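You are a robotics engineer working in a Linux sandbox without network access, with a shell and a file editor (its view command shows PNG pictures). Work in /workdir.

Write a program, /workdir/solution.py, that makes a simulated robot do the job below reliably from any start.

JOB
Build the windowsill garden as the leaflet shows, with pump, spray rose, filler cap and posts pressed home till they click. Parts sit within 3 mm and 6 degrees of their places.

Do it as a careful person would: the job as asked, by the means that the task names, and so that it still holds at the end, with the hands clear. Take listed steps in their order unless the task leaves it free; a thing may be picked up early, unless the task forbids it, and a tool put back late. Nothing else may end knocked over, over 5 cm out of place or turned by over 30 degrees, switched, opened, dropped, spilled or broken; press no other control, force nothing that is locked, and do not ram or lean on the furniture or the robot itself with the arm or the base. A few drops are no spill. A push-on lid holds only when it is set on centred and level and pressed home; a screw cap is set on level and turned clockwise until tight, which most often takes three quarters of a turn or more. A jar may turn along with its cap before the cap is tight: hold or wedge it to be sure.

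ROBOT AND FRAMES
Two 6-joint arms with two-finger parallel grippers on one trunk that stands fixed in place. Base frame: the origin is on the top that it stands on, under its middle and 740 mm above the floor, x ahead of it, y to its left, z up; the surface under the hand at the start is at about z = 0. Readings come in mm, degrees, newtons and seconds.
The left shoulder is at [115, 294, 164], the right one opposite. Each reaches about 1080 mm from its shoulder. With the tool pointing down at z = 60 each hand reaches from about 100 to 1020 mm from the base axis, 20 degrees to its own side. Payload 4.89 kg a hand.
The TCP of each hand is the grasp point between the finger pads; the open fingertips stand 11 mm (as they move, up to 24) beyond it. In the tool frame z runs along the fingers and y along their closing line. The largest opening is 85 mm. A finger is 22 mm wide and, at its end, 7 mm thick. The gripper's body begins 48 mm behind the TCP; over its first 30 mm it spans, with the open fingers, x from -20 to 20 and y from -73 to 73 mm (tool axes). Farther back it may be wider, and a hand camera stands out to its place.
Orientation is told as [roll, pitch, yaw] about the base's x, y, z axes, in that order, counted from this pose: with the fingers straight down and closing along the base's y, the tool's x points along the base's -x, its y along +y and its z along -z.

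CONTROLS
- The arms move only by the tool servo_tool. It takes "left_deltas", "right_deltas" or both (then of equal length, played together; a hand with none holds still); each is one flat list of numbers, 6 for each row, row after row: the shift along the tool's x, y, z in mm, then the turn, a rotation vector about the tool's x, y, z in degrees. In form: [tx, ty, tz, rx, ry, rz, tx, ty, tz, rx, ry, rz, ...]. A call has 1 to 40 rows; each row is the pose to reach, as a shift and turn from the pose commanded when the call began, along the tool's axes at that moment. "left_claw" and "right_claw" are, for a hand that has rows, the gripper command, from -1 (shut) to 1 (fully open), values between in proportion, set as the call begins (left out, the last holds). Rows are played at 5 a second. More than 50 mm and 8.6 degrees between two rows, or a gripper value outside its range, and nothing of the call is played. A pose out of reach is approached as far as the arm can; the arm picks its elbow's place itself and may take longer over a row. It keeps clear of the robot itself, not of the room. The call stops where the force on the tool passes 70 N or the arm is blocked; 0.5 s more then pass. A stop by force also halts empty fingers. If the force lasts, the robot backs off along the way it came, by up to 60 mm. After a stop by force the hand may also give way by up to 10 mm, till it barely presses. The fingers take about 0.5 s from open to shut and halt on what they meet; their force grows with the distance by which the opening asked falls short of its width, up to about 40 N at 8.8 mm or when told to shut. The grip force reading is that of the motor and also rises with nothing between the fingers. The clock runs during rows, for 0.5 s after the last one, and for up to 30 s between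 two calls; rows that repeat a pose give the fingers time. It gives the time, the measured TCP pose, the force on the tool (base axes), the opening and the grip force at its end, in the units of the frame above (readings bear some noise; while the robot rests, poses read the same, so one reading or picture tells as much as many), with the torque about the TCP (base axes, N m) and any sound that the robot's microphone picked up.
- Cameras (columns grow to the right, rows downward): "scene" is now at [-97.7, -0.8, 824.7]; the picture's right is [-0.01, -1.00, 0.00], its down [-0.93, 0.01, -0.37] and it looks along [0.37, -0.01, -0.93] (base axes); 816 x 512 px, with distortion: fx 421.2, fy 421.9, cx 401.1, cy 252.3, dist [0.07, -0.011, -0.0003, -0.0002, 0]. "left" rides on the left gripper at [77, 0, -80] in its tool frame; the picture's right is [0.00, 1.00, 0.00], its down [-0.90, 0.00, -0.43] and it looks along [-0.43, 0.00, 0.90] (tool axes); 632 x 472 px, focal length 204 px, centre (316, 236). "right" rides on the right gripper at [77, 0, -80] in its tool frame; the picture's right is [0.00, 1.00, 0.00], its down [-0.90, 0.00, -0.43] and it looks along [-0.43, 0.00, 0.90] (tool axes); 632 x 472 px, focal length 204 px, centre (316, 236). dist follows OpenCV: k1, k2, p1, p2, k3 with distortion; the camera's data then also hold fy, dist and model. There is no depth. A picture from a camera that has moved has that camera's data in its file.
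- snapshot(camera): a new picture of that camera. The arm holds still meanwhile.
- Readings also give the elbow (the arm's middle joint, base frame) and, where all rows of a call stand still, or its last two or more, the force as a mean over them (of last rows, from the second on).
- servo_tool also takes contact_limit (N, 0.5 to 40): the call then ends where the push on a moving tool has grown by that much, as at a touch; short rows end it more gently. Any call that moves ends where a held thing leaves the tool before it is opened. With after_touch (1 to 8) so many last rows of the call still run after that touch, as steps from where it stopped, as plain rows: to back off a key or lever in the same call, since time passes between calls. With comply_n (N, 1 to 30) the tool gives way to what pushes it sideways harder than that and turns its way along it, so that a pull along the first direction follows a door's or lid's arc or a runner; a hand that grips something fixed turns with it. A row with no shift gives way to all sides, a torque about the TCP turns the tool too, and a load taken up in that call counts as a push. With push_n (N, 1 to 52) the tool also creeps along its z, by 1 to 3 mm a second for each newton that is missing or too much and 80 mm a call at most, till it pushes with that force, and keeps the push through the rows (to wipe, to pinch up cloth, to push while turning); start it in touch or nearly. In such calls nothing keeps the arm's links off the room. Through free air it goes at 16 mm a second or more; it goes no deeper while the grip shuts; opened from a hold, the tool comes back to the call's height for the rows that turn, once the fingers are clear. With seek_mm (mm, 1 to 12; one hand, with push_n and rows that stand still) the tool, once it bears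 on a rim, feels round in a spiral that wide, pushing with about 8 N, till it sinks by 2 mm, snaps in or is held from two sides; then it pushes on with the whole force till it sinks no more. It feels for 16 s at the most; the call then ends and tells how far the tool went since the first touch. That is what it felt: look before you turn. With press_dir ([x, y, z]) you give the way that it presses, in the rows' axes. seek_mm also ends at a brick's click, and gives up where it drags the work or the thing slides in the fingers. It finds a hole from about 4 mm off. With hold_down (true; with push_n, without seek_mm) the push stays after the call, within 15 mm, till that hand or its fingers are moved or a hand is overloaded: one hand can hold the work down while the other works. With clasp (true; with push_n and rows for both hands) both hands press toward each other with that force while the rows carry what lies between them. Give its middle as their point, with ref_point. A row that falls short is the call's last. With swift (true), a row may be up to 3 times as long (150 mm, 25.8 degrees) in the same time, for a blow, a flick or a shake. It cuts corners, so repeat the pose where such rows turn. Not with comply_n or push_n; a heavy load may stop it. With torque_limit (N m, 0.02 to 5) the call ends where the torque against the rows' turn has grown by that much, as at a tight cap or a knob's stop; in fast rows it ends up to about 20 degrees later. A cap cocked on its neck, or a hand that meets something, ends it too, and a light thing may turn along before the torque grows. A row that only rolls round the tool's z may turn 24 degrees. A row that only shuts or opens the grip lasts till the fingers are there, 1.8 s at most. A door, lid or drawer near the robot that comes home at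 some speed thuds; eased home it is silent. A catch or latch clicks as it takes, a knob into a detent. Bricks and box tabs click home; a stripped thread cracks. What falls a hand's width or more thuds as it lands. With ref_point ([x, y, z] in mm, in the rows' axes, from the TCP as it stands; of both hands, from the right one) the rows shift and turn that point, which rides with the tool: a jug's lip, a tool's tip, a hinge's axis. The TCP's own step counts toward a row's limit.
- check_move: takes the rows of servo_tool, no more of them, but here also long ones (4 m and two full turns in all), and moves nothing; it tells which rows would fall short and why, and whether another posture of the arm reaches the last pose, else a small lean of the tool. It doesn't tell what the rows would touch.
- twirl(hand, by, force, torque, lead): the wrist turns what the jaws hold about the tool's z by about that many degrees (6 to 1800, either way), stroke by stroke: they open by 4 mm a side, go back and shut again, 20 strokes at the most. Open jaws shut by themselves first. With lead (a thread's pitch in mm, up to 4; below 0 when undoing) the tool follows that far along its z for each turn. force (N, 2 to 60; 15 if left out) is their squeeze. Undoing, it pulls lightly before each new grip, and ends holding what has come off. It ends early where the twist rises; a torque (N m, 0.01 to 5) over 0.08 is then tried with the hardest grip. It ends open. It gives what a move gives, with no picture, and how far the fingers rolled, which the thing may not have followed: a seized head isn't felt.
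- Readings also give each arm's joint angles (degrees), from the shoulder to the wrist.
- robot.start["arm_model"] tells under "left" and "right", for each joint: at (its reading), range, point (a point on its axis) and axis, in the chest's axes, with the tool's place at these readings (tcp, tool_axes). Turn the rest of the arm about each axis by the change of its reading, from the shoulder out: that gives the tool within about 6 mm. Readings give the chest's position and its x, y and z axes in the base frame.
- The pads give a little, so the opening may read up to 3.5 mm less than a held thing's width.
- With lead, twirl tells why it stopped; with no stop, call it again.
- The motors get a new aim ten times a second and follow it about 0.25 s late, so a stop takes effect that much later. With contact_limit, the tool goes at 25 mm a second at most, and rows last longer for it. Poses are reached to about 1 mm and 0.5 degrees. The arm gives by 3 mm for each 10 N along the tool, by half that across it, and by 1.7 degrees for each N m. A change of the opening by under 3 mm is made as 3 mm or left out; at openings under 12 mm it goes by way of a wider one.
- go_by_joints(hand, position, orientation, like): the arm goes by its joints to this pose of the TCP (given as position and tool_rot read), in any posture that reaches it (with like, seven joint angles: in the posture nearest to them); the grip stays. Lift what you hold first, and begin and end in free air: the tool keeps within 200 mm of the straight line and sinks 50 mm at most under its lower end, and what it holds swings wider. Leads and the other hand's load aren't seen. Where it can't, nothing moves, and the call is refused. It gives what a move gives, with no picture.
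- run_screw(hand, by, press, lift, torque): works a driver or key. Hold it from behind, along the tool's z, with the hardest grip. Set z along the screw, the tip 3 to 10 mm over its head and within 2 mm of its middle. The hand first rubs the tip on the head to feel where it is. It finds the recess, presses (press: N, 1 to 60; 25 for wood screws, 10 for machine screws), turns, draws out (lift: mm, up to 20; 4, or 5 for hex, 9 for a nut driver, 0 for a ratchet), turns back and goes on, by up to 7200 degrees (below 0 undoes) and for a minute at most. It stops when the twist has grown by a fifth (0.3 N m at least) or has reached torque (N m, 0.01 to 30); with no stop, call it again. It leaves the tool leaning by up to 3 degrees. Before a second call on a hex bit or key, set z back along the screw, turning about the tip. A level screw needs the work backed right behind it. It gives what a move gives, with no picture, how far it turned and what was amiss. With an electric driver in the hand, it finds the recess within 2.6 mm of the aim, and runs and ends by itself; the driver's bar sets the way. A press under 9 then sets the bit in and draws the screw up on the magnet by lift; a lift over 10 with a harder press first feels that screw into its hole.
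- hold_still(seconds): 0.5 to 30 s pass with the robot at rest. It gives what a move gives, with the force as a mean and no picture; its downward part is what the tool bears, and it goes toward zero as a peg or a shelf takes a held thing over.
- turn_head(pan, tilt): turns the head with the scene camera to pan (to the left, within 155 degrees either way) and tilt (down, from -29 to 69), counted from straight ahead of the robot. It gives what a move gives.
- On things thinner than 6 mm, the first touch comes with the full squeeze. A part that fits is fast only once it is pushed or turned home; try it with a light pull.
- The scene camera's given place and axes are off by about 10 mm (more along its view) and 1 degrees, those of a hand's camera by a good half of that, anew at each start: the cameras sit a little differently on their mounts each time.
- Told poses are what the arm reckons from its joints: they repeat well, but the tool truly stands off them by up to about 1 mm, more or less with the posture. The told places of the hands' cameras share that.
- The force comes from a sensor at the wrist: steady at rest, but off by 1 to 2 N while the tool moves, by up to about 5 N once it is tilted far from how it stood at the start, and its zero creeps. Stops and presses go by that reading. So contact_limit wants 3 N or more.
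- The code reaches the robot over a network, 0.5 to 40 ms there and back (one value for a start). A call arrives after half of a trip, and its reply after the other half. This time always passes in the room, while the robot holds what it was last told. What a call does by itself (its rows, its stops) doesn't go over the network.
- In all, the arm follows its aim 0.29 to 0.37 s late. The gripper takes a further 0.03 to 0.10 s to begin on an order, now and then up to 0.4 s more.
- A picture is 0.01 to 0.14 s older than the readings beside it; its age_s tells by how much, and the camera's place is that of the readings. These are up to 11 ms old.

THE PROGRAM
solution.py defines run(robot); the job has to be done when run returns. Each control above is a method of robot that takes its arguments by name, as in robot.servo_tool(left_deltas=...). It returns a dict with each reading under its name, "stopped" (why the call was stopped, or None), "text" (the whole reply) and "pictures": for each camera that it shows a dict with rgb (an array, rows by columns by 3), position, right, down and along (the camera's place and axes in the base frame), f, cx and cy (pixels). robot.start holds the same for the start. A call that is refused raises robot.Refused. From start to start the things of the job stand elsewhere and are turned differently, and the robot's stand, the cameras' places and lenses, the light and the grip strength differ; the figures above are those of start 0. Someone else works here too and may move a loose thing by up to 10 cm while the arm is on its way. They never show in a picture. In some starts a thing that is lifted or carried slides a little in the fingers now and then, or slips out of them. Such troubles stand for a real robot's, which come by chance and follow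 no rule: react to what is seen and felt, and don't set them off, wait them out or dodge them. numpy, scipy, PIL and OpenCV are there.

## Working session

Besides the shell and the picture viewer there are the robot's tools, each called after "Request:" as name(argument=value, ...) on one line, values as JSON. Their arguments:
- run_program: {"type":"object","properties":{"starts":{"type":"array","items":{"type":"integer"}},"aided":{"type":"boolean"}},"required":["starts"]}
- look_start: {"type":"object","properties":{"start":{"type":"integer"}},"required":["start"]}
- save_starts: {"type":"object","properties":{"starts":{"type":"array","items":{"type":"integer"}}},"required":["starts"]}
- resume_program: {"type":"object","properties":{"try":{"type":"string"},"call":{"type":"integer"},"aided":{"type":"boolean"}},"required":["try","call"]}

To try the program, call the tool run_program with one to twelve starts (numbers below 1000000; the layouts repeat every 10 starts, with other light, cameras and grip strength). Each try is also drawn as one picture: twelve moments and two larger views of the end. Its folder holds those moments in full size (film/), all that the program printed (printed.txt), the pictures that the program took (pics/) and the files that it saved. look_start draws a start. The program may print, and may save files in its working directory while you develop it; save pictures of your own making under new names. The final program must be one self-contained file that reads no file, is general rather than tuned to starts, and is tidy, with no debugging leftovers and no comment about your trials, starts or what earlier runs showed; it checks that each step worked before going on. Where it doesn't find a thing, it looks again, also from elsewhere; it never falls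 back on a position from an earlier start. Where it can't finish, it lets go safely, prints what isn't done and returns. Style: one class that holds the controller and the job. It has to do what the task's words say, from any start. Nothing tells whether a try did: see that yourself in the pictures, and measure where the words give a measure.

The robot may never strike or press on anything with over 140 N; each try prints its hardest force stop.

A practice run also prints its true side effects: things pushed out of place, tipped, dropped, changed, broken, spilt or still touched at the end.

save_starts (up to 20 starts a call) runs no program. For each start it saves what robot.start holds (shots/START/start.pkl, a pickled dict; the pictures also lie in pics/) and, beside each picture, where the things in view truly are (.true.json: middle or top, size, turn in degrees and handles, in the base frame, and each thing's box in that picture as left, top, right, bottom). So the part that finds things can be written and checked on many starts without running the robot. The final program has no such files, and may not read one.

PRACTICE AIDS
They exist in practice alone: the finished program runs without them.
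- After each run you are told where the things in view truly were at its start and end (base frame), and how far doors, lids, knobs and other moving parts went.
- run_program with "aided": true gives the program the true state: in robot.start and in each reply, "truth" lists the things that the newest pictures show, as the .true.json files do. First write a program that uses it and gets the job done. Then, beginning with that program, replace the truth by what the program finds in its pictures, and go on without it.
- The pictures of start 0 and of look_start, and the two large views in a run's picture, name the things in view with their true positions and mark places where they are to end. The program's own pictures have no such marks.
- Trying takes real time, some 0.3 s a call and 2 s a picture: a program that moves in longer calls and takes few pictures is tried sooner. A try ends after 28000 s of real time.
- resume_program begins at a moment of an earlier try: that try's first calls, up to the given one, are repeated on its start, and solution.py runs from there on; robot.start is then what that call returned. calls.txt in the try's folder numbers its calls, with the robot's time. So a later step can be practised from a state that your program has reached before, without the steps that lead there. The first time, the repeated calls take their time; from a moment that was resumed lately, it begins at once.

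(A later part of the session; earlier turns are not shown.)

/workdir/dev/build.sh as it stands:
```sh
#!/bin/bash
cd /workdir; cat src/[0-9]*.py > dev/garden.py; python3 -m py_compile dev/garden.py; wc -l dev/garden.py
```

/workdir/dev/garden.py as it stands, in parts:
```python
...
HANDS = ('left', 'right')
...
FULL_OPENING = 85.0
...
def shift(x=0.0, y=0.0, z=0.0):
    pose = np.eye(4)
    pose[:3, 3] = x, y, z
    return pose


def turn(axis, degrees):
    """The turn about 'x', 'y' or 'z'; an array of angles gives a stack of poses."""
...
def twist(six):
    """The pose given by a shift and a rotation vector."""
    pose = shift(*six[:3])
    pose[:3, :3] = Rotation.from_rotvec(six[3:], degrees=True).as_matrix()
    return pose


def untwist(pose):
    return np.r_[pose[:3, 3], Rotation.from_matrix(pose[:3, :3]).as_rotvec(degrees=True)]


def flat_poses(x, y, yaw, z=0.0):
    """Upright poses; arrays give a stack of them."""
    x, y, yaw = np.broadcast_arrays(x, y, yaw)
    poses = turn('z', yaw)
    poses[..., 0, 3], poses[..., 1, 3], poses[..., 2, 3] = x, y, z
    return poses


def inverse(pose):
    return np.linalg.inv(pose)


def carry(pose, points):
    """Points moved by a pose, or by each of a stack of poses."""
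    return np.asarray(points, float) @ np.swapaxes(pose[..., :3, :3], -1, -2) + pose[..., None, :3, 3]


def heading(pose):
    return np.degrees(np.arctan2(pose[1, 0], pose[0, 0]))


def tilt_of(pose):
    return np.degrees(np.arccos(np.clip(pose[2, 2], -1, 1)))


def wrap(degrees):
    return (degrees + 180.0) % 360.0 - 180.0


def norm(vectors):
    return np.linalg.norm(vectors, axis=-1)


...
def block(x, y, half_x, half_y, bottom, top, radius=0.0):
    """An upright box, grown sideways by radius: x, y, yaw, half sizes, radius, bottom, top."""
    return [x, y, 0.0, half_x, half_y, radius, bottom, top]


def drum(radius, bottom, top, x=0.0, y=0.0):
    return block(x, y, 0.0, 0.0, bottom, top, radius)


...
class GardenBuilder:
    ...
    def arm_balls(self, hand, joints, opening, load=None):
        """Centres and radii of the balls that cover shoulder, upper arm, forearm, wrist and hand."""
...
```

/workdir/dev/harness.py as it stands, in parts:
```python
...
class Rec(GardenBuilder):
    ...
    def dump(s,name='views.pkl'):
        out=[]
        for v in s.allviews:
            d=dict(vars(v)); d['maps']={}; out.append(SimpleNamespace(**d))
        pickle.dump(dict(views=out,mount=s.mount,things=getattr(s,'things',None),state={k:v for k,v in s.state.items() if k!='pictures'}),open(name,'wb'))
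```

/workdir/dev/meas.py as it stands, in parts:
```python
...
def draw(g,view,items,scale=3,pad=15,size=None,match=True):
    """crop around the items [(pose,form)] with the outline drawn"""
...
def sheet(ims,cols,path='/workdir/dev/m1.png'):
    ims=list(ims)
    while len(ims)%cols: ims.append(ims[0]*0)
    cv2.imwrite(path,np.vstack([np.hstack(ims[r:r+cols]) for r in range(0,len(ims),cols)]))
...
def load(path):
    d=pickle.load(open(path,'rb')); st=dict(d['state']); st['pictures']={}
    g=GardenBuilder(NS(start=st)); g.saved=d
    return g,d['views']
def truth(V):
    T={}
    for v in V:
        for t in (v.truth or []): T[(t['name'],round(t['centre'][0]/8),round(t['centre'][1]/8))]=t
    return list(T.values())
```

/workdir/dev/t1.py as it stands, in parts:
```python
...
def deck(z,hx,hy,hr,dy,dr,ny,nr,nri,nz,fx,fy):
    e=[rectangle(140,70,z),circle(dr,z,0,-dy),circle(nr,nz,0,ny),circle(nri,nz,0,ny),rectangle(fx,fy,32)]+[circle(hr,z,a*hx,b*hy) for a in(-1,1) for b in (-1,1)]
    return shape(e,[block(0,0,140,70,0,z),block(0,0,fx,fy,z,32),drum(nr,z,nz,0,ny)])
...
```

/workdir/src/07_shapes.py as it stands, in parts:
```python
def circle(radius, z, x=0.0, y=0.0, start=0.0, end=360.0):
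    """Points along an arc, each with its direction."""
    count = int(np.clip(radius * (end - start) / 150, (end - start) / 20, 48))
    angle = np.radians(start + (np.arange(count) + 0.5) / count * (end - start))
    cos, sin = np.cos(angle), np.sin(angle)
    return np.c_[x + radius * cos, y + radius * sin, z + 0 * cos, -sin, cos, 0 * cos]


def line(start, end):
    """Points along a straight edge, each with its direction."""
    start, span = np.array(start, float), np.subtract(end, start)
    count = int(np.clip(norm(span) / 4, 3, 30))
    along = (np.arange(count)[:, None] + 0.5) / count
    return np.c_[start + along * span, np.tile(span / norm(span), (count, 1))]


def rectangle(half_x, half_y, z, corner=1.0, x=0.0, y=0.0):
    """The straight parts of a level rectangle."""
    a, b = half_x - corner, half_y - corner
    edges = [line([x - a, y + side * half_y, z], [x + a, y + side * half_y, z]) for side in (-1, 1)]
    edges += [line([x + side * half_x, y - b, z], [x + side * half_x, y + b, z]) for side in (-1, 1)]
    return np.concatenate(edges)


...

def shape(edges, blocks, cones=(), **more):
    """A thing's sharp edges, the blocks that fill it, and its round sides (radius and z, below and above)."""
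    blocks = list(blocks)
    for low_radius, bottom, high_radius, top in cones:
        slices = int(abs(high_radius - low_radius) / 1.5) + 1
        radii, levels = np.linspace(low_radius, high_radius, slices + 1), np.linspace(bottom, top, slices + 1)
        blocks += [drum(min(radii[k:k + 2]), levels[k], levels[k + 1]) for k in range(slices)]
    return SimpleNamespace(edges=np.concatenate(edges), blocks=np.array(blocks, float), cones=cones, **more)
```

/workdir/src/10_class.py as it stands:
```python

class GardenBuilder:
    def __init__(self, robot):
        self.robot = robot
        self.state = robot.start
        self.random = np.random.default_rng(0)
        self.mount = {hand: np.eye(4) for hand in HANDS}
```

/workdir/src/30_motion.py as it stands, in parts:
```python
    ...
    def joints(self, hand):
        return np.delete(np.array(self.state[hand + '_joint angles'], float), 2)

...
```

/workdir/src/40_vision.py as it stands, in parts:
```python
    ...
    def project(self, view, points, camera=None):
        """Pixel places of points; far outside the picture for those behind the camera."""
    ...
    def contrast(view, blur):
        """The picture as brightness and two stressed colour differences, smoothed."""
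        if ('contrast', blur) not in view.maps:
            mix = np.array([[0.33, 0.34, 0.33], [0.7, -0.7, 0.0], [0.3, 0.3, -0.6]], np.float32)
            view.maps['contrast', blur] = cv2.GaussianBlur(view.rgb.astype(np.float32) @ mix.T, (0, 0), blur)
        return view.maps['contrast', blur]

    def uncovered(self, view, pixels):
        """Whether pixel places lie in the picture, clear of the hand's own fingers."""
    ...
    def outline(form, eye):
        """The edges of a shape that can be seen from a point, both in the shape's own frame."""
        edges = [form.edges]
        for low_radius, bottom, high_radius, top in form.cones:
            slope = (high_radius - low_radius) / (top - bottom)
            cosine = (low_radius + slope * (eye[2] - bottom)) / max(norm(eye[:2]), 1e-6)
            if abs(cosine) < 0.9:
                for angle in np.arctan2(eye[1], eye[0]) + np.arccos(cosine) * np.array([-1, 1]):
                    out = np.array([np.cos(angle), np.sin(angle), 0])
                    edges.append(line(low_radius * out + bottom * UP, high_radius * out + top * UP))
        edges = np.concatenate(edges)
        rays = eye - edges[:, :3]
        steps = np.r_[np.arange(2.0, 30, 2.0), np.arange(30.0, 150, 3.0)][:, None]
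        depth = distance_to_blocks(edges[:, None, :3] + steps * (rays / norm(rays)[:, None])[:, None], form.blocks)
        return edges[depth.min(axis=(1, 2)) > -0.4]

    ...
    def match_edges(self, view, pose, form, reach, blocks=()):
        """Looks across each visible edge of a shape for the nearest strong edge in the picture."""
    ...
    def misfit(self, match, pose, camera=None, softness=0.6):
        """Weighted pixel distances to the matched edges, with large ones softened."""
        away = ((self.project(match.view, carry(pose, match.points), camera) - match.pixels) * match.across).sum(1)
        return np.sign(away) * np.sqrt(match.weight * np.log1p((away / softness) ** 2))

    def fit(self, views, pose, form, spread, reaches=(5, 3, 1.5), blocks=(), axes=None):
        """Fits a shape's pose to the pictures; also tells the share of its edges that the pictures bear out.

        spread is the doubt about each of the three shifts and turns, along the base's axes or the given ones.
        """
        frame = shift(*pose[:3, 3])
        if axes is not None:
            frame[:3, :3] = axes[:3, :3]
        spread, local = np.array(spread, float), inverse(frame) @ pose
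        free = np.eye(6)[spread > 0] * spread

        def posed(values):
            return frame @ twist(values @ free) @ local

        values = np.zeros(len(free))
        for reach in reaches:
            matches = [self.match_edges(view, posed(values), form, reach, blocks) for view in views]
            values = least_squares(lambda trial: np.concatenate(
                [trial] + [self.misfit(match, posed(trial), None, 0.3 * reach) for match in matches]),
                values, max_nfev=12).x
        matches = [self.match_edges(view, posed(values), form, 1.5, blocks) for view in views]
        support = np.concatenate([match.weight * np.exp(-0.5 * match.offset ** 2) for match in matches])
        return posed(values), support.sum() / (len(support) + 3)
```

View /workdir/dev/m1.png

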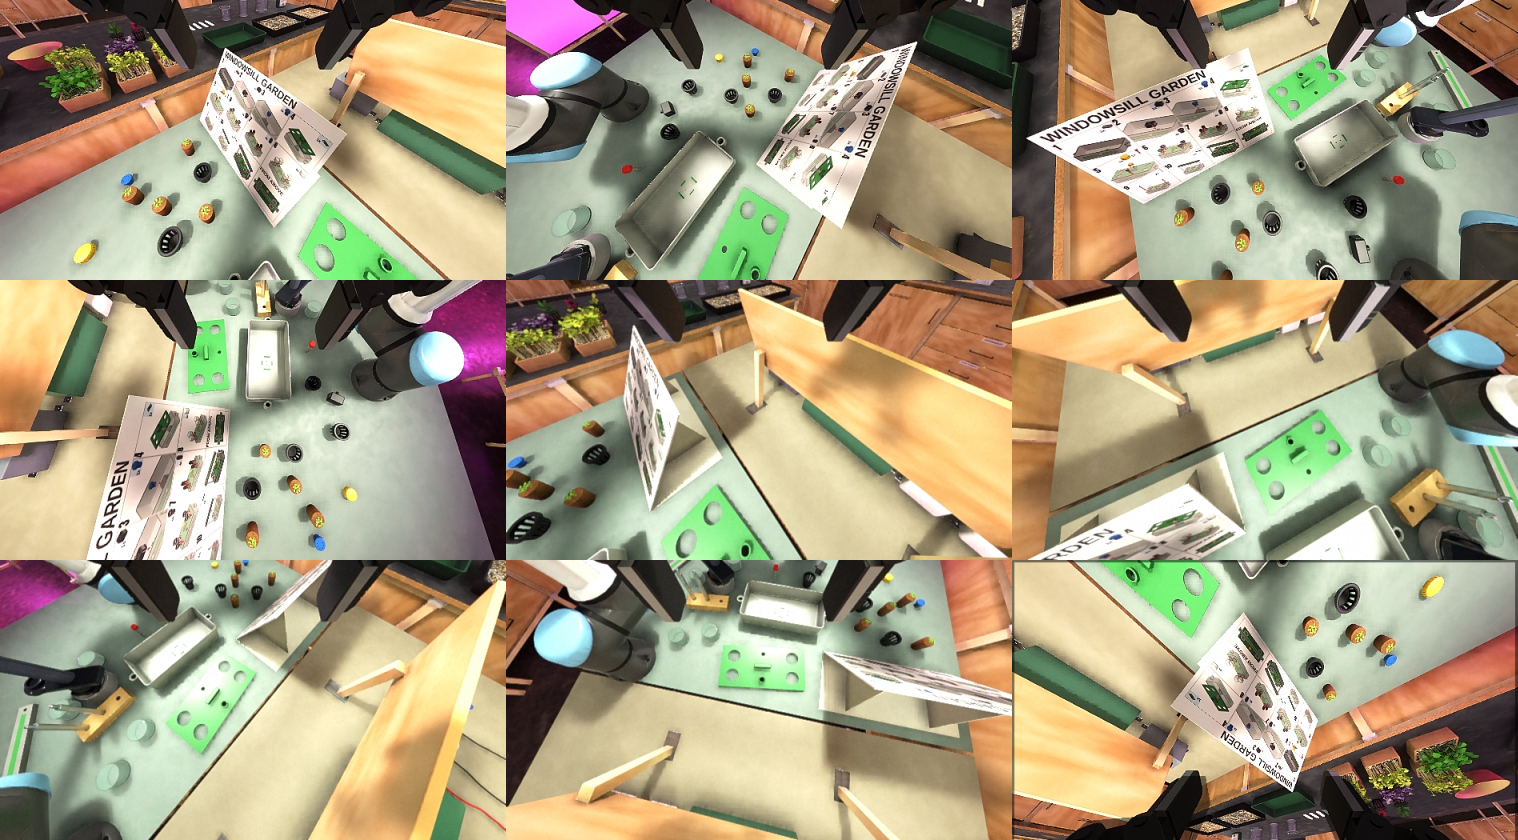

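```bash
cd /workdir; cat >> src/40_vision.py <<'E'
    def edge_map(self, view, slack):
        """For eight directions, how much more of an edge lies within slack pixels than is usual nearby."""
        if ('edges', slack) not in view.maps:
            image = self.contrast(view, 0.8)
            level = cv2.blur(image[..., 0], (9, 9)) + 40
            dx, dy = (cv2.Sobel(image, cv2.CV_32F, a, 1 - a, scale=1 / 8) for a in (1, 0))
            xx, xy, yy = (cv2.GaussianBlur((a * b).sum(-1), (0, 0), 0.7) for a, b in ((dx, dx), (dx, dy), (dy, dy)))
            disc = cv2.getStructuringElement(cv2.MORPH_ELLIPSE, (2 * slack + 1,) * 2)
            layers = []
            for angle in np.arange(8) * np.pi / 8:
                cos, sin = float(np.cos(angle)), float(np.sin(angle))
                along = np.sqrt(np.maximum(cos * cos * xx + 2 * cos * sin * xy + sin * sin * yy, 0))
                across = np.sqrt(np.maximum(xx + yy - along ** 2, 0))
                strength = np.maximum(across - 1.5 * along, 0) / level
                layer = cv2.dilate(strength / (strength + 0.015), disc)
                layers.append(layer - 0.7 * cv2.GaussianBlur(layer, (0, 0), 5 + slack))
            view.maps['edges', slack] = np.array(layers, np.float16)
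        return view.maps['edges', slack]

    def edge_evidence(self, view, poses, edges, slack):
        """For each pose, the summed edge strength along the given edges and the number of them in the picture."""
        total, count = [], []
        layers = self.edge_map(view, slack)
        for first in range(0, len(poses), 4000):
            some = poses[first:first + 4000]
            pixels = self.project(view, carry(some, edges[:, :3]))
            along = self.project(view, carry(some, edges[:, :3] + edges[:, 3:])) - pixels
            layer = np.rint(np.arctan2(along[..., 1], along[..., 0]) * 8 / np.pi).astype(int) % 8
            seen = self.uncovered(view, pixels)
            column, row = np.moveaxis(np.rint(pixels * seen[..., None]).astype(int), -1, 0)
            total.append((layers[layer, row, column] * seen).sum(1, dtype=float))
            count.append(seen.sum(1))
        return np.concatenate(total), np.concatenate(count)

    def rate(self, views, poses, edges, slack):
        total, count = np.sum([self.edge_evidence(view, poses, edges, slack) for view in views], 0)
        return total / (count + 0.7 * len(edges))

    def search(self, views, form, centre, reach, step, yaw_step, slack):
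        """The best upright pose of a shape within reach (x, y, yaw) of a pose, first roughly and then finely."""
        def spread(half, by):
            return np.arange(-int(half / by), int(half / by) + 1) * by

        def around(pose, half, by):
            return pose @ flat_poses(*[axis.ravel() for axis in np.meshgrid(*map(spread, half, by))])

        poses = around(centre, reach, (step, step, yaw_step))
        rating = self.rate(views, poses, form.marks, slack)
        fine = []
        for _ in range(6):
            best = poses[rating.argmax()]
            fine.append(around(best, (step, step, yaw_step), (step / 3, step / 3, yaw_step / 3)))
            rating[(norm(poses[:, :2, 3] - best[:2, 3]) < 2.5 * step)
                   & (poses[:, :2, 0] @ best[:2, 0] > np.cos(np.radians(2.5 * yaw_step)))] = -1
        poses = np.concatenate(fine)
        rating = self.rate(views, poses, form.marks, max(slack - 1, 1))
        return poses[rating.argmax()], rating.max()

    def calibrate(self, views, things, reaches):
        """Fits both cameras' mounts and the places of upright things to the same pictures."""
        scale = np.array([6.0, 6.0, 10.0, 0.8, 0.8, 0.8])
        for reach in reaches:
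            matches = [(index, self.match_edges(view, thing.pose, SHAPES[thing.kind], reach, self.screens(view, thing)))
                       for index, thing in enumerate(things) for view in views]

            def unpack(values):
                return ({hand: twist(part * scale) for hand, part in zip(HANDS, values[:12].reshape(2, 6))},
                        [thing.pose @ flat_poses(*part) for thing, part in zip(things, values[12:].reshape(-1, 3))])

            def misfits(values):
                mounts, poses = unpack(values)
                return np.concatenate([values[:12], values[12:] / 20] + [
                    self.misfit(match, poses[index], match.view.told @ mounts[match.view.hand], 0.3 * reach)
                    for index, match in matches if len(match.points)])

            start = np.concatenate([untwist(self.mount[hand]) / scale for hand in HANDS] + [np.zeros(3 * len(things))])
            self.mount, poses = unpack(least_squares(misfits, start, max_nfev=8).x)
            for thing, pose in zip(things, poses):
                thing.pose = pose
        for view in views:
            view.maps.pop('fingers', None)
        return {hand: self.support([match for _, match in matches if match.view.hand == hand]) for hand in HANDS}

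    @staticmethod
    def support(matches):
        """The share of the matched edges that lie where they were looked for."""
        shares = np.concatenate([[]] + [match.weight * np.exp(-0.5 * match.offset ** 2) for match in matches])
        return shares.sum() / (len(shares) + 3)

E
python3 - <<'E'
import re
s=open('/workdir/src/40_vision.py').read()
s=s.replace('''        matches = [self.match_edges(view, posed(values), form, 1.5, blocks) for view in views]
        support = np.concatenate([match.weight * np.exp(-0.5 * match.offset ** 2) for match in matches])
        return posed(values), support.sum() / (len(support) + 3)
''','''        return posed(values), self.support([self.match_edges(view, posed(values), form, 1.5, blocks) for view in views])
''')
open('/workdir/src/40_vision.py','w').write(s)
E
cat > src/08_parts.py <<'E'

def tank_shape():
    edges = [rectangle(140, 70, 68, 14), rectangle(137.4, 67.4, 68, 12)]
    blocks = [block(0, 0, 140, 70, 0, 3)]
    for side in (-1, 1):
        edges += [circle(12.5, 50, side * 153, 0, -40 - side * 90, 220 - side * 90), circle(7, 50, side * 153)]
        for wall in (-1.2, 1.2):
            edges += [line([side * 24 + wall, -10, 7], [side * 24 + wall, 10, 7]),
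                      line([-6, side * 19 + wall, 7], [6, side * 19 + wall, 7])]
        blocks += [block(0, side * 68.5, 136, 1.5, 0, 68), block(side * 138.5, 0, 1.5, 66, 0, 68),
                   drum(12.5, 15, 50, side * 153)]
    marks = np.r_[rectangle(138.7, 68.7, 68, 14)[1::4], circle(8, 50, 153)[::5], circle(8, 50, -153)[::5]]
    return shape(edges, blocks, marks=marks)


def deck_shape():
    holes = [circle(21, 12, x, y) for x, y in POD_PLACES]
    edges = [rectangle(140, 70, 12), circle(6.5, 12, 0, -44), circle(9.5, 22, 0, 44), rectangle(26.5, 6, 32)]
    blocks = [block(0, 0, 140, 70, 0, 12), block(0, 0, 26.5, 6, 12, 32), drum(11, 12, 22, 0, 44)]
    return shape(edges + holes, blocks, marks=np.r_[edges[0][2::5], np.concatenate(holes)[::4]])


def leaflet_shape():
    """The sheet's foot lies along x; it leans back toward y."""
    corners = np.array([[-210, 0, 0], [210, 0, 0], [210, 134, 265], [-210, 134, 265]], float)
    edges = np.concatenate([line(corners[k - 1], corners[k]) for k in range(4)])
    blocks = [block(0, (z / 2 + 193) / 2, 210, (193 - z / 2) / 2, z, z + 26.5) for z in np.arange(10) * 26.5]
    return shape([edges], blocks, marks=edges[1::3], hollow=True)


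POD_PLACES = [(x, y) for x in (-98, 98) for y in (-33, 33)]
SHAPES = {'tank': tank_shape(), 'deck': deck_shape(), 'leaflet': leaflet_shape()}
MAST = np.array([drum(45, 0, 70), block(-27, -10, 97, 35, 60, 100)]
                + [drum(22, z, z + 40, -14 - (z - 80) * 0.2) for z in range(100, 900, 40)])

E
python3 - <<'E'
s=open('/workdir/src/40_vision.py').read()
s=s.replace('''        edges = np.concatenate(edges)
        rays = eye''','''        edges = np.concatenate(edges)
        if form.hollow:
            return edges
        rays = eye''')
open('/workdir/src/40_vision.py','w').write(s)
s=open('/workdir/src/07_shapes.py').read()
s=s.replace("def shape(edges, blocks, cones=(), **more):","def shape(edges, blocks, cones=(), hollow=False, **more):").replace("cones=cones, **more)","cones=cones, hollow=hollow,\n                           **more)")
open('/workdir/src/07_shapes.py','w').write(s)
E
cat > src/50_world.py <<'E'
    # ------------------------------------------------------------------ what is known of the surroundings

    @staticmethod
    def blocks_of(kind, pose):
        """Upright blocks that cover a thing at a pose."""
        blocks = SHAPES[kind].blocks.copy()
        middles = carry(pose, np.c_[blocks[:, :2], blocks[:, 6:].mean(1)])
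        half = np.c_[blocks[:, 3:5], (blocks[:, 7] - blocks[:, 6]) / 2]
        yaw = heading(pose)
        if tilt_of(pose) > 8:
            yaw = np.degrees(np.arctan2(pose[1, 2], pose[0, 2]))
            half[:, :2] += blocks[:, 5:6]
            half = half @ np.abs(turn('z', -yaw) @ pose)[:3, :3].T
            blocks[:, 5] = 0
        return np.c_[middles[:, :2], np.full(len(blocks), yaw), half[:, :2], blocks[:, 5],
                     middles[:, 2] - half[:, 2], middles[:, 2] + half[:, 2]]

    def obstacles(self, *ignored):
        kept = [thing for thing in self.things if not any(thing is other for other in ignored)]
        return np.concatenate([MAST, self.room] + [self.blocks_of(thing.kind, thing.pose) for thing in kept])

    def screens(self, view, *ignored):
        """All that may hide something in a picture, the arms included."""
        if 'arms' not in view.maps:
            view.maps['arms'] = np.array([
                drum(0.9 * radius, z - 0.8 * radius, z + 0.8 * radius, x, y) for hand in HANDS
                for centres, radii in self.arm_balls(hand, view.joints[hand], FULL_OPENING)[:4 + (hand != view.hand)]
                for (x, y, z), radius in zip(centres[0], radii) if radius > 15])
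        kept = [thing for thing in self.things if not any(thing is other for other in ignored)]
        return np.concatenate([MAST, view.maps['arms']] + [self.blocks_of(thing.kind, thing.pose) for thing in kept])

    def add(self, kind, pose):
        self.things.append(SimpleNamespace(kind=kind, pose=pose, placed=False))
        return self.things[-1]

E
cat >> src/10_class.py <<'E'
E
sed -i 's/^        self.mount = .*/&\n        self.things = []\n        self.room = np.array([block(1000, 0, 650, 1500, 0, 430)])/' src/10_class.py
dev/build.sh; cd dev; cat > t3.py <<'E'
from meas import *
import time
ims=[]
for s in map(int,sys.argv[1:]):
    g,V=load(f'/workdir/runs/008_start{s}/views.pkl'); t=time.time()
    tp,r1=g.search(V,SHAPES['tank'],shift(480,0),(330,400,90),16,6,4)
    dp,r2=g.search(V,SHAPES['deck'],shift(450,-150),(330,480,90),16,6,4)
    tank=g.add('tank',tp); deck=g.add('deck',dp)
    if abs(heading(tp))<90: tank.pose=tp@turn('z',180)
    lp,r3=g.search(V,SHAPES['leaflet'],tank.pose@shift(-330,130),(160,160,24),16,6,4)
    leaf=g.add('leaflet',lp); t1=time.time()-t
    sup=g.calibrate(V,[tank,deck,leaf],(8,6,4,3,2,1.5))
    td=[t for t in truth(V) if t['name']=='planting deck'][0]
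    print(s,np.round([r1,r2,r3],2),'tank',tank.pose[:2,3].round(1),round(heading(tank.pose),1),'deck err',(deck.pose[:2,3]-td['centre'][:2]).round(1),round(wrap(2*(heading(deck.pose)-td['yaw']))/2,1),'leaf',untwist(inverse(tank.pose)@leaf.pose)[[0,1,5]].round(0),{h:round(v,2) for h,v in sup.items()},round(t1),round(time.time()-t))
    print('    ',*[untwist(g.mount[h]).round(1) for h in HANDS])
    pickle.dump((g.mount,g.things),open(f'cal{s}.pkl','wb'))
    ims+=[draw(g,V[k],[(t.pose,SHAPES[t.kind]) for t in g.things],size=(500,330)) for k in (1,2,6)]
sheet(ims[:9],3)
E
export OMP_NUM_THREADS=1; python3 t3.py 0 1 2 3 4 > o1 & python3 t3.py 5 6 7 8 9 > o2; wait; cat o1 o2
```

```text
706 dev/garden.py
0 [0.35 0.41 0.32] tank [321.8  91.2] -139.4 deck err [-0.3  0.5] 0.4 leaf [-367.  120.    1.] {'left': np.float64(0.78), 'right': np.float64(0.82)} 9 11
     [-5.5  2.6 -8.4 -0.1  0.  -0.1] [-0.1  6.3  0.9 -0.   0.5  0.4]
1 [0.38 0.44 0.32] tank [ 516.3 -183.1] 173.7 deck err [-0.1 -0.5] 0.1 leaf [-386.  110.   -3.] {'left': np.float64(0.83), 'right': np.float64(0.88)} 9 11
     [ 0.7 -3.   8.3  0.3 -0.1 -0.2] [-0.6 -2.2  4.5 -0.2 -0.3  0.3]
2 [0.33 0.4  0.29] tank [303.5  56.7] -141.7 deck err [ 0.6 -1.6] -0.1 leaf [-386.  133.   -1.] {'left': np.float64(0.76), 'right': np.float64(0.85)} 9 11
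     [ 4.7  6.6 14.2  0.9 -0.2 -0.5] [ -6.6   1.8 -12.3   0.7  -0.2   0.4]
3 [0.39 0.45 0.36] tank [ 539.2 -141.2] 178.8 deck err [-0.6 -1.8] -0.0 leaf [-327.  121.   -2.] {'left': np.float64(0.73), 'right': np.float64(0.82)} 9 11
     [ 2.6 -1.4 -0.9 -0.1  0.3 -0.3] [  0.6  -3.7 -10.1  -0.5   0.4  -0.6]
4 [0.4  0.45 0.33] tank [306.1  89.5] -131.7 deck err [-0.1 -0.4] -0.1 leaf [-382.  136.   -2.] {'left': np.float64(0.8), 'right': np.float64(0.85)} 9 11
     [-1.3  2.2 -9.6  0.2 -0.2 -0.3] [ 2.1  1.6  1.2  0.3 -0.3 -0.2]
5 [0.38 0.45 0.32] tank [385.3  62.5] -141.3 deck err [-0.7  0.5] 0.1 leaf [-377.  138.    4.] {'left': np.float64(0.75), 'right': np.float64(0.82)} 9 11
     [ 3.2 -1.5  4.1 -0.1  0.  -0.7] [-3.5  2.9 -8.7  0.   0.3 -0.3]
6 [0.32 0.32 0.3 ] tank [251.2  92.6] -141.9 deck err [-0.9 -0.1] -0.5 leaf [-388.  138.    0.] {'left': np.float64(0.82), 'right': np.float64(0.78)} 10 11
     [ 3.4  6.7 -0.  -0.5 -0.2 -0.1] [-2.6  2.  15.5 -0.6 -0.   0.1]
7 [0.39 0.43 0.34] tank [553.2 -95.7] -176.2 deck err [0.2 0.4] 0.6 leaf [-374.  119.    2.] {'left': np.float64(0.85), 'right': np.float64(0.87)} 10 11
     [ 0.4  3.7 -3.5 -0.2  0.4 -0.3] [ 1.1 -3.8  0.7  0.1  0.7 -0.2]
8 [0.38 0.4  0.3 ] tank [319.4 -98.6] -174.4 deck err [0.2 0.8] -0.4 leaf [-379.  122.   -0.] {'left': np.float64(0.85), 'right': np.float64(0.85)} 9 11
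     [  0.1   1.8 -14.9  -0.   -0.3  -0.3] [ 6.1  1.   1.8  0.2  0.1 -0.6]
9 [0.4  0.44 0.3 ] tank [551.1 -76.9] -173.1 deck err [-1.3 -0.6] -0.6 leaf [-383.  124.   -0.] {'left': np.float64(0.78), 'right': np.float64(0.8)} 10 11
     [ 1.   3.5 -2.5 -0.3  0.1 -0.1] [-1.9 -0.1 -0.9  0.2 -0.1 -0.4]
```

View /workdir/dev/m1.png

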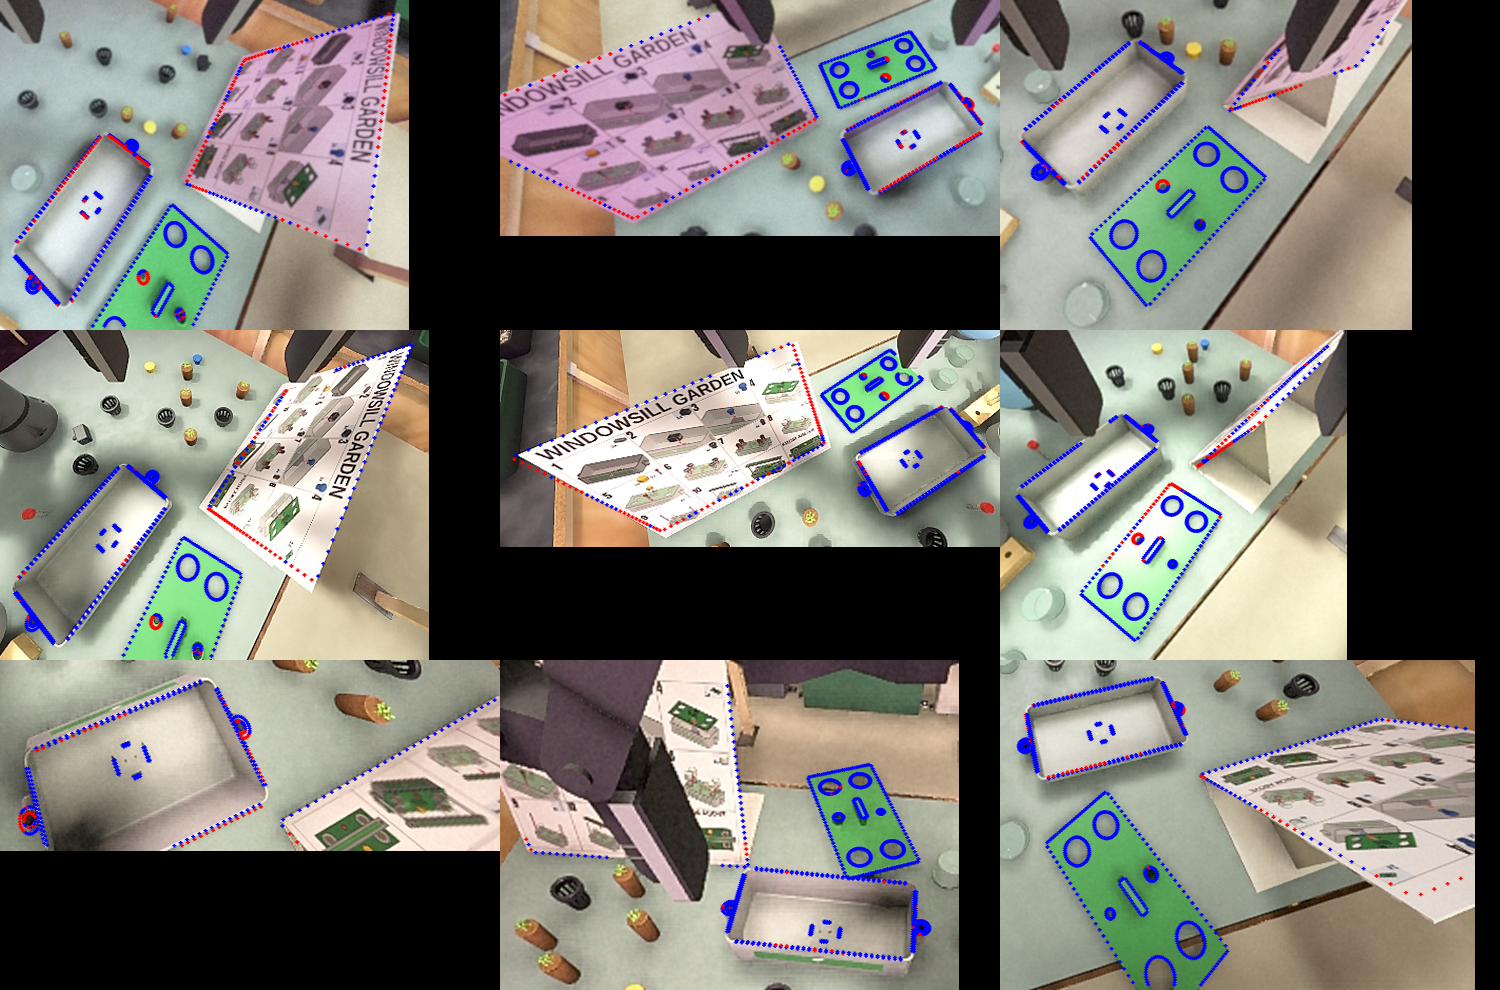

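```bash
cd /workdir && ls -la . src dev runs && cat dev/build.sh
```

```text
.:
total 40
drwxr-xr-x  8 agent agent 4096 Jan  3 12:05 .
drwxr-xr-x 22 root  root  4096 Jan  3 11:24 ..
drwxr-xr-x  3 agent agent 4096 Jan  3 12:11 dev
drwxr-xr-x  2 agent agent 4096 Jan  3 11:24 pics
drwxr-xr-x 18 agent agent 4096 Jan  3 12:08 runs
drwxr-xr-x 22 agent agent 4096 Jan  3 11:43 shots
-rw-r--r--  1 agent agent  673 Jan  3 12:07 solution.py
drwxr-xr-x  2 agent agent 4096 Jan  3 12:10 src
drwxr-xr-x  3 agent agent 4096 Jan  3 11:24 start0

dev:
total 2924
drwxr-xr-x 3 agent agent    4096 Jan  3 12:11 .
drwxr-xr-x 8 agent agent    4096 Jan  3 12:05 ..
drwxr-xr-x 2 agent agent    4096 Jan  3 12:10 __pycache__
-rwxr-xr-x 1 agent agent     117 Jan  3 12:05 build.sh
-rw-r--r-- 1 agent agent    1061 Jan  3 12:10 cal0.pkl
-rw-r--r-- 1 agent agent    1061 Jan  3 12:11 cal1.pkl
-rw-r--r-- 1 agent agent    1061 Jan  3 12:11 cal2.pkl
-rw-r--r-- 1 agent agent    1061 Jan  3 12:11 cal3.pkl
-rw-r--r-- 1 agent agent    1061 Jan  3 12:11 cal4.pkl
-rw-r--r-- 1 agent agent    1061 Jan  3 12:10 cal5.pkl
-rw-r--r-- 1 agent agent    1061 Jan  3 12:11 cal6.pkl
-rw-r--r-- 1 agent agent    1061 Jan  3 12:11 cal7.pkl
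-rw-r--r-- 1 agent agent    1061 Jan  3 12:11 cal8.pkl
-rw-r--r-- 1 agent agent    1061 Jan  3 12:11 cal9.pkl
-rw-r--r-- 1 agent agent    2269 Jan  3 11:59 calB.py
-rw-r--r-- 1 agent agent   37015 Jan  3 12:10 garden.py
-rw-r--r-- 1 agent agent     780 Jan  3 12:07 harness.py
-rw-r--r-- 1 agent agent    3180 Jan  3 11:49 lib.py
-rw-r--r-- 1 agent agent 1983874 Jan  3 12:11 m1.png
-rw-r--r-- 1 agent agent  852372 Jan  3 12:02 m2.png
-rw-r--r-- 1 agent agent    4267 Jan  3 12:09 meas.py
-rw-r--r-- 1 agent agent     541 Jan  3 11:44 mont.py
-rw-r--r-- 1 agent agent     457 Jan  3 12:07 mount3.pkl
-rw-r--r-- 1 agent agent    1131 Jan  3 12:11 o1
-rw-r--r-- 1 agent agent    1122 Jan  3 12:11 o2
-rw-r--r-- 1 agent agent     625 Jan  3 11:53 sheet.py
-rw-r--r-- 1 agent agent    1605 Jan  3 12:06 t1.py
-rw-r--r-- 1 agent agent     488 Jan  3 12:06 t2.py
-rw-r--r-- 1 agent agent    1213 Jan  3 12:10 t3.py

runs:
total 72
drwxr-xr-x 18 agent agent 4096 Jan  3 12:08 .
drwxr-xr-x  8 agent agent 4096 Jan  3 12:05 ..
drwxr-xr-x  3 agent agent 4096 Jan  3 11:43 002_start1
drwxr-xr-x  3 agent agent 4096 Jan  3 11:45 003_start5
drwxr-xr-x  4 agent agent 4096 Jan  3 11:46 004_start0
drwxr-xr-x  4 agent agent 4096 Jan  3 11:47 005_start0
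drwxr-xr-x  4 agent agent 4096 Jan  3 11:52 006_start3
drwxr-xr-x  4 agent agent 4096 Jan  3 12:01 007_start3
drwxr-xr-x  4 agent agent 4096 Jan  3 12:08 008_start0
drwxr-xr-x  4 agent agent 4096 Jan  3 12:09 008_start1
drwxr-xr-x  4 agent agent 4096 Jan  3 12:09 008_start2
drwxr-xr-x  4 agent agent 4096 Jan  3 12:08 008_start3
drwxr-xr-x  4 agent agent 4096 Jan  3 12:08 008_start4
drwxr-xr-x  4 agent agent 4096 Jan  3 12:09 008_start5
drwxr-xr-x  4 agent agent 4096 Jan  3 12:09 008_start6
drwxr-xr-x  4 agent agent 4096 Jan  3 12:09 008_start7
drwxr-xr-x  4 agent agent 4096 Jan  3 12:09 008_start8
drwxr-xr-x  4 agent agent 4096 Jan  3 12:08 008_start9

src:
total 64
drwxr-xr-x 2 agent agent  4096 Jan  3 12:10 .
drwxr-xr-x 8 agent agent  4096 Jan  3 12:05 ..
-rw-r--r-- 1 agent agent   905 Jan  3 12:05 00_head.py
-rw-r--r-- 1 agent agent  3343 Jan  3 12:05 05_math.py
-rw-r--r-- 1 agent agent  2117 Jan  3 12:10 07_shapes.py
-rw-r--r-- 1 agent agent  1897 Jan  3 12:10 08_parts.py
-rw-r--r-- 1 agent agent   309 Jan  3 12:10 10_class.py
-rw-r--r-- 1 agent agent  8560 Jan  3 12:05 20_arm.py
-rw-r--r-- 1 agent agent  4059 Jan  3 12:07 30_motion.py
-rw-r--r-- 1 agent agent 13901 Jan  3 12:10 40_vision.py
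-rw-r--r-- 1 agent agent  1924 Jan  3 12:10 50_world.py
#!/bin/bash
cd /workdir; cat src/[0-9]*.py > dev/garden.py; python3 -m py_compile dev/garden.py; wc -l dev/garden.py
```

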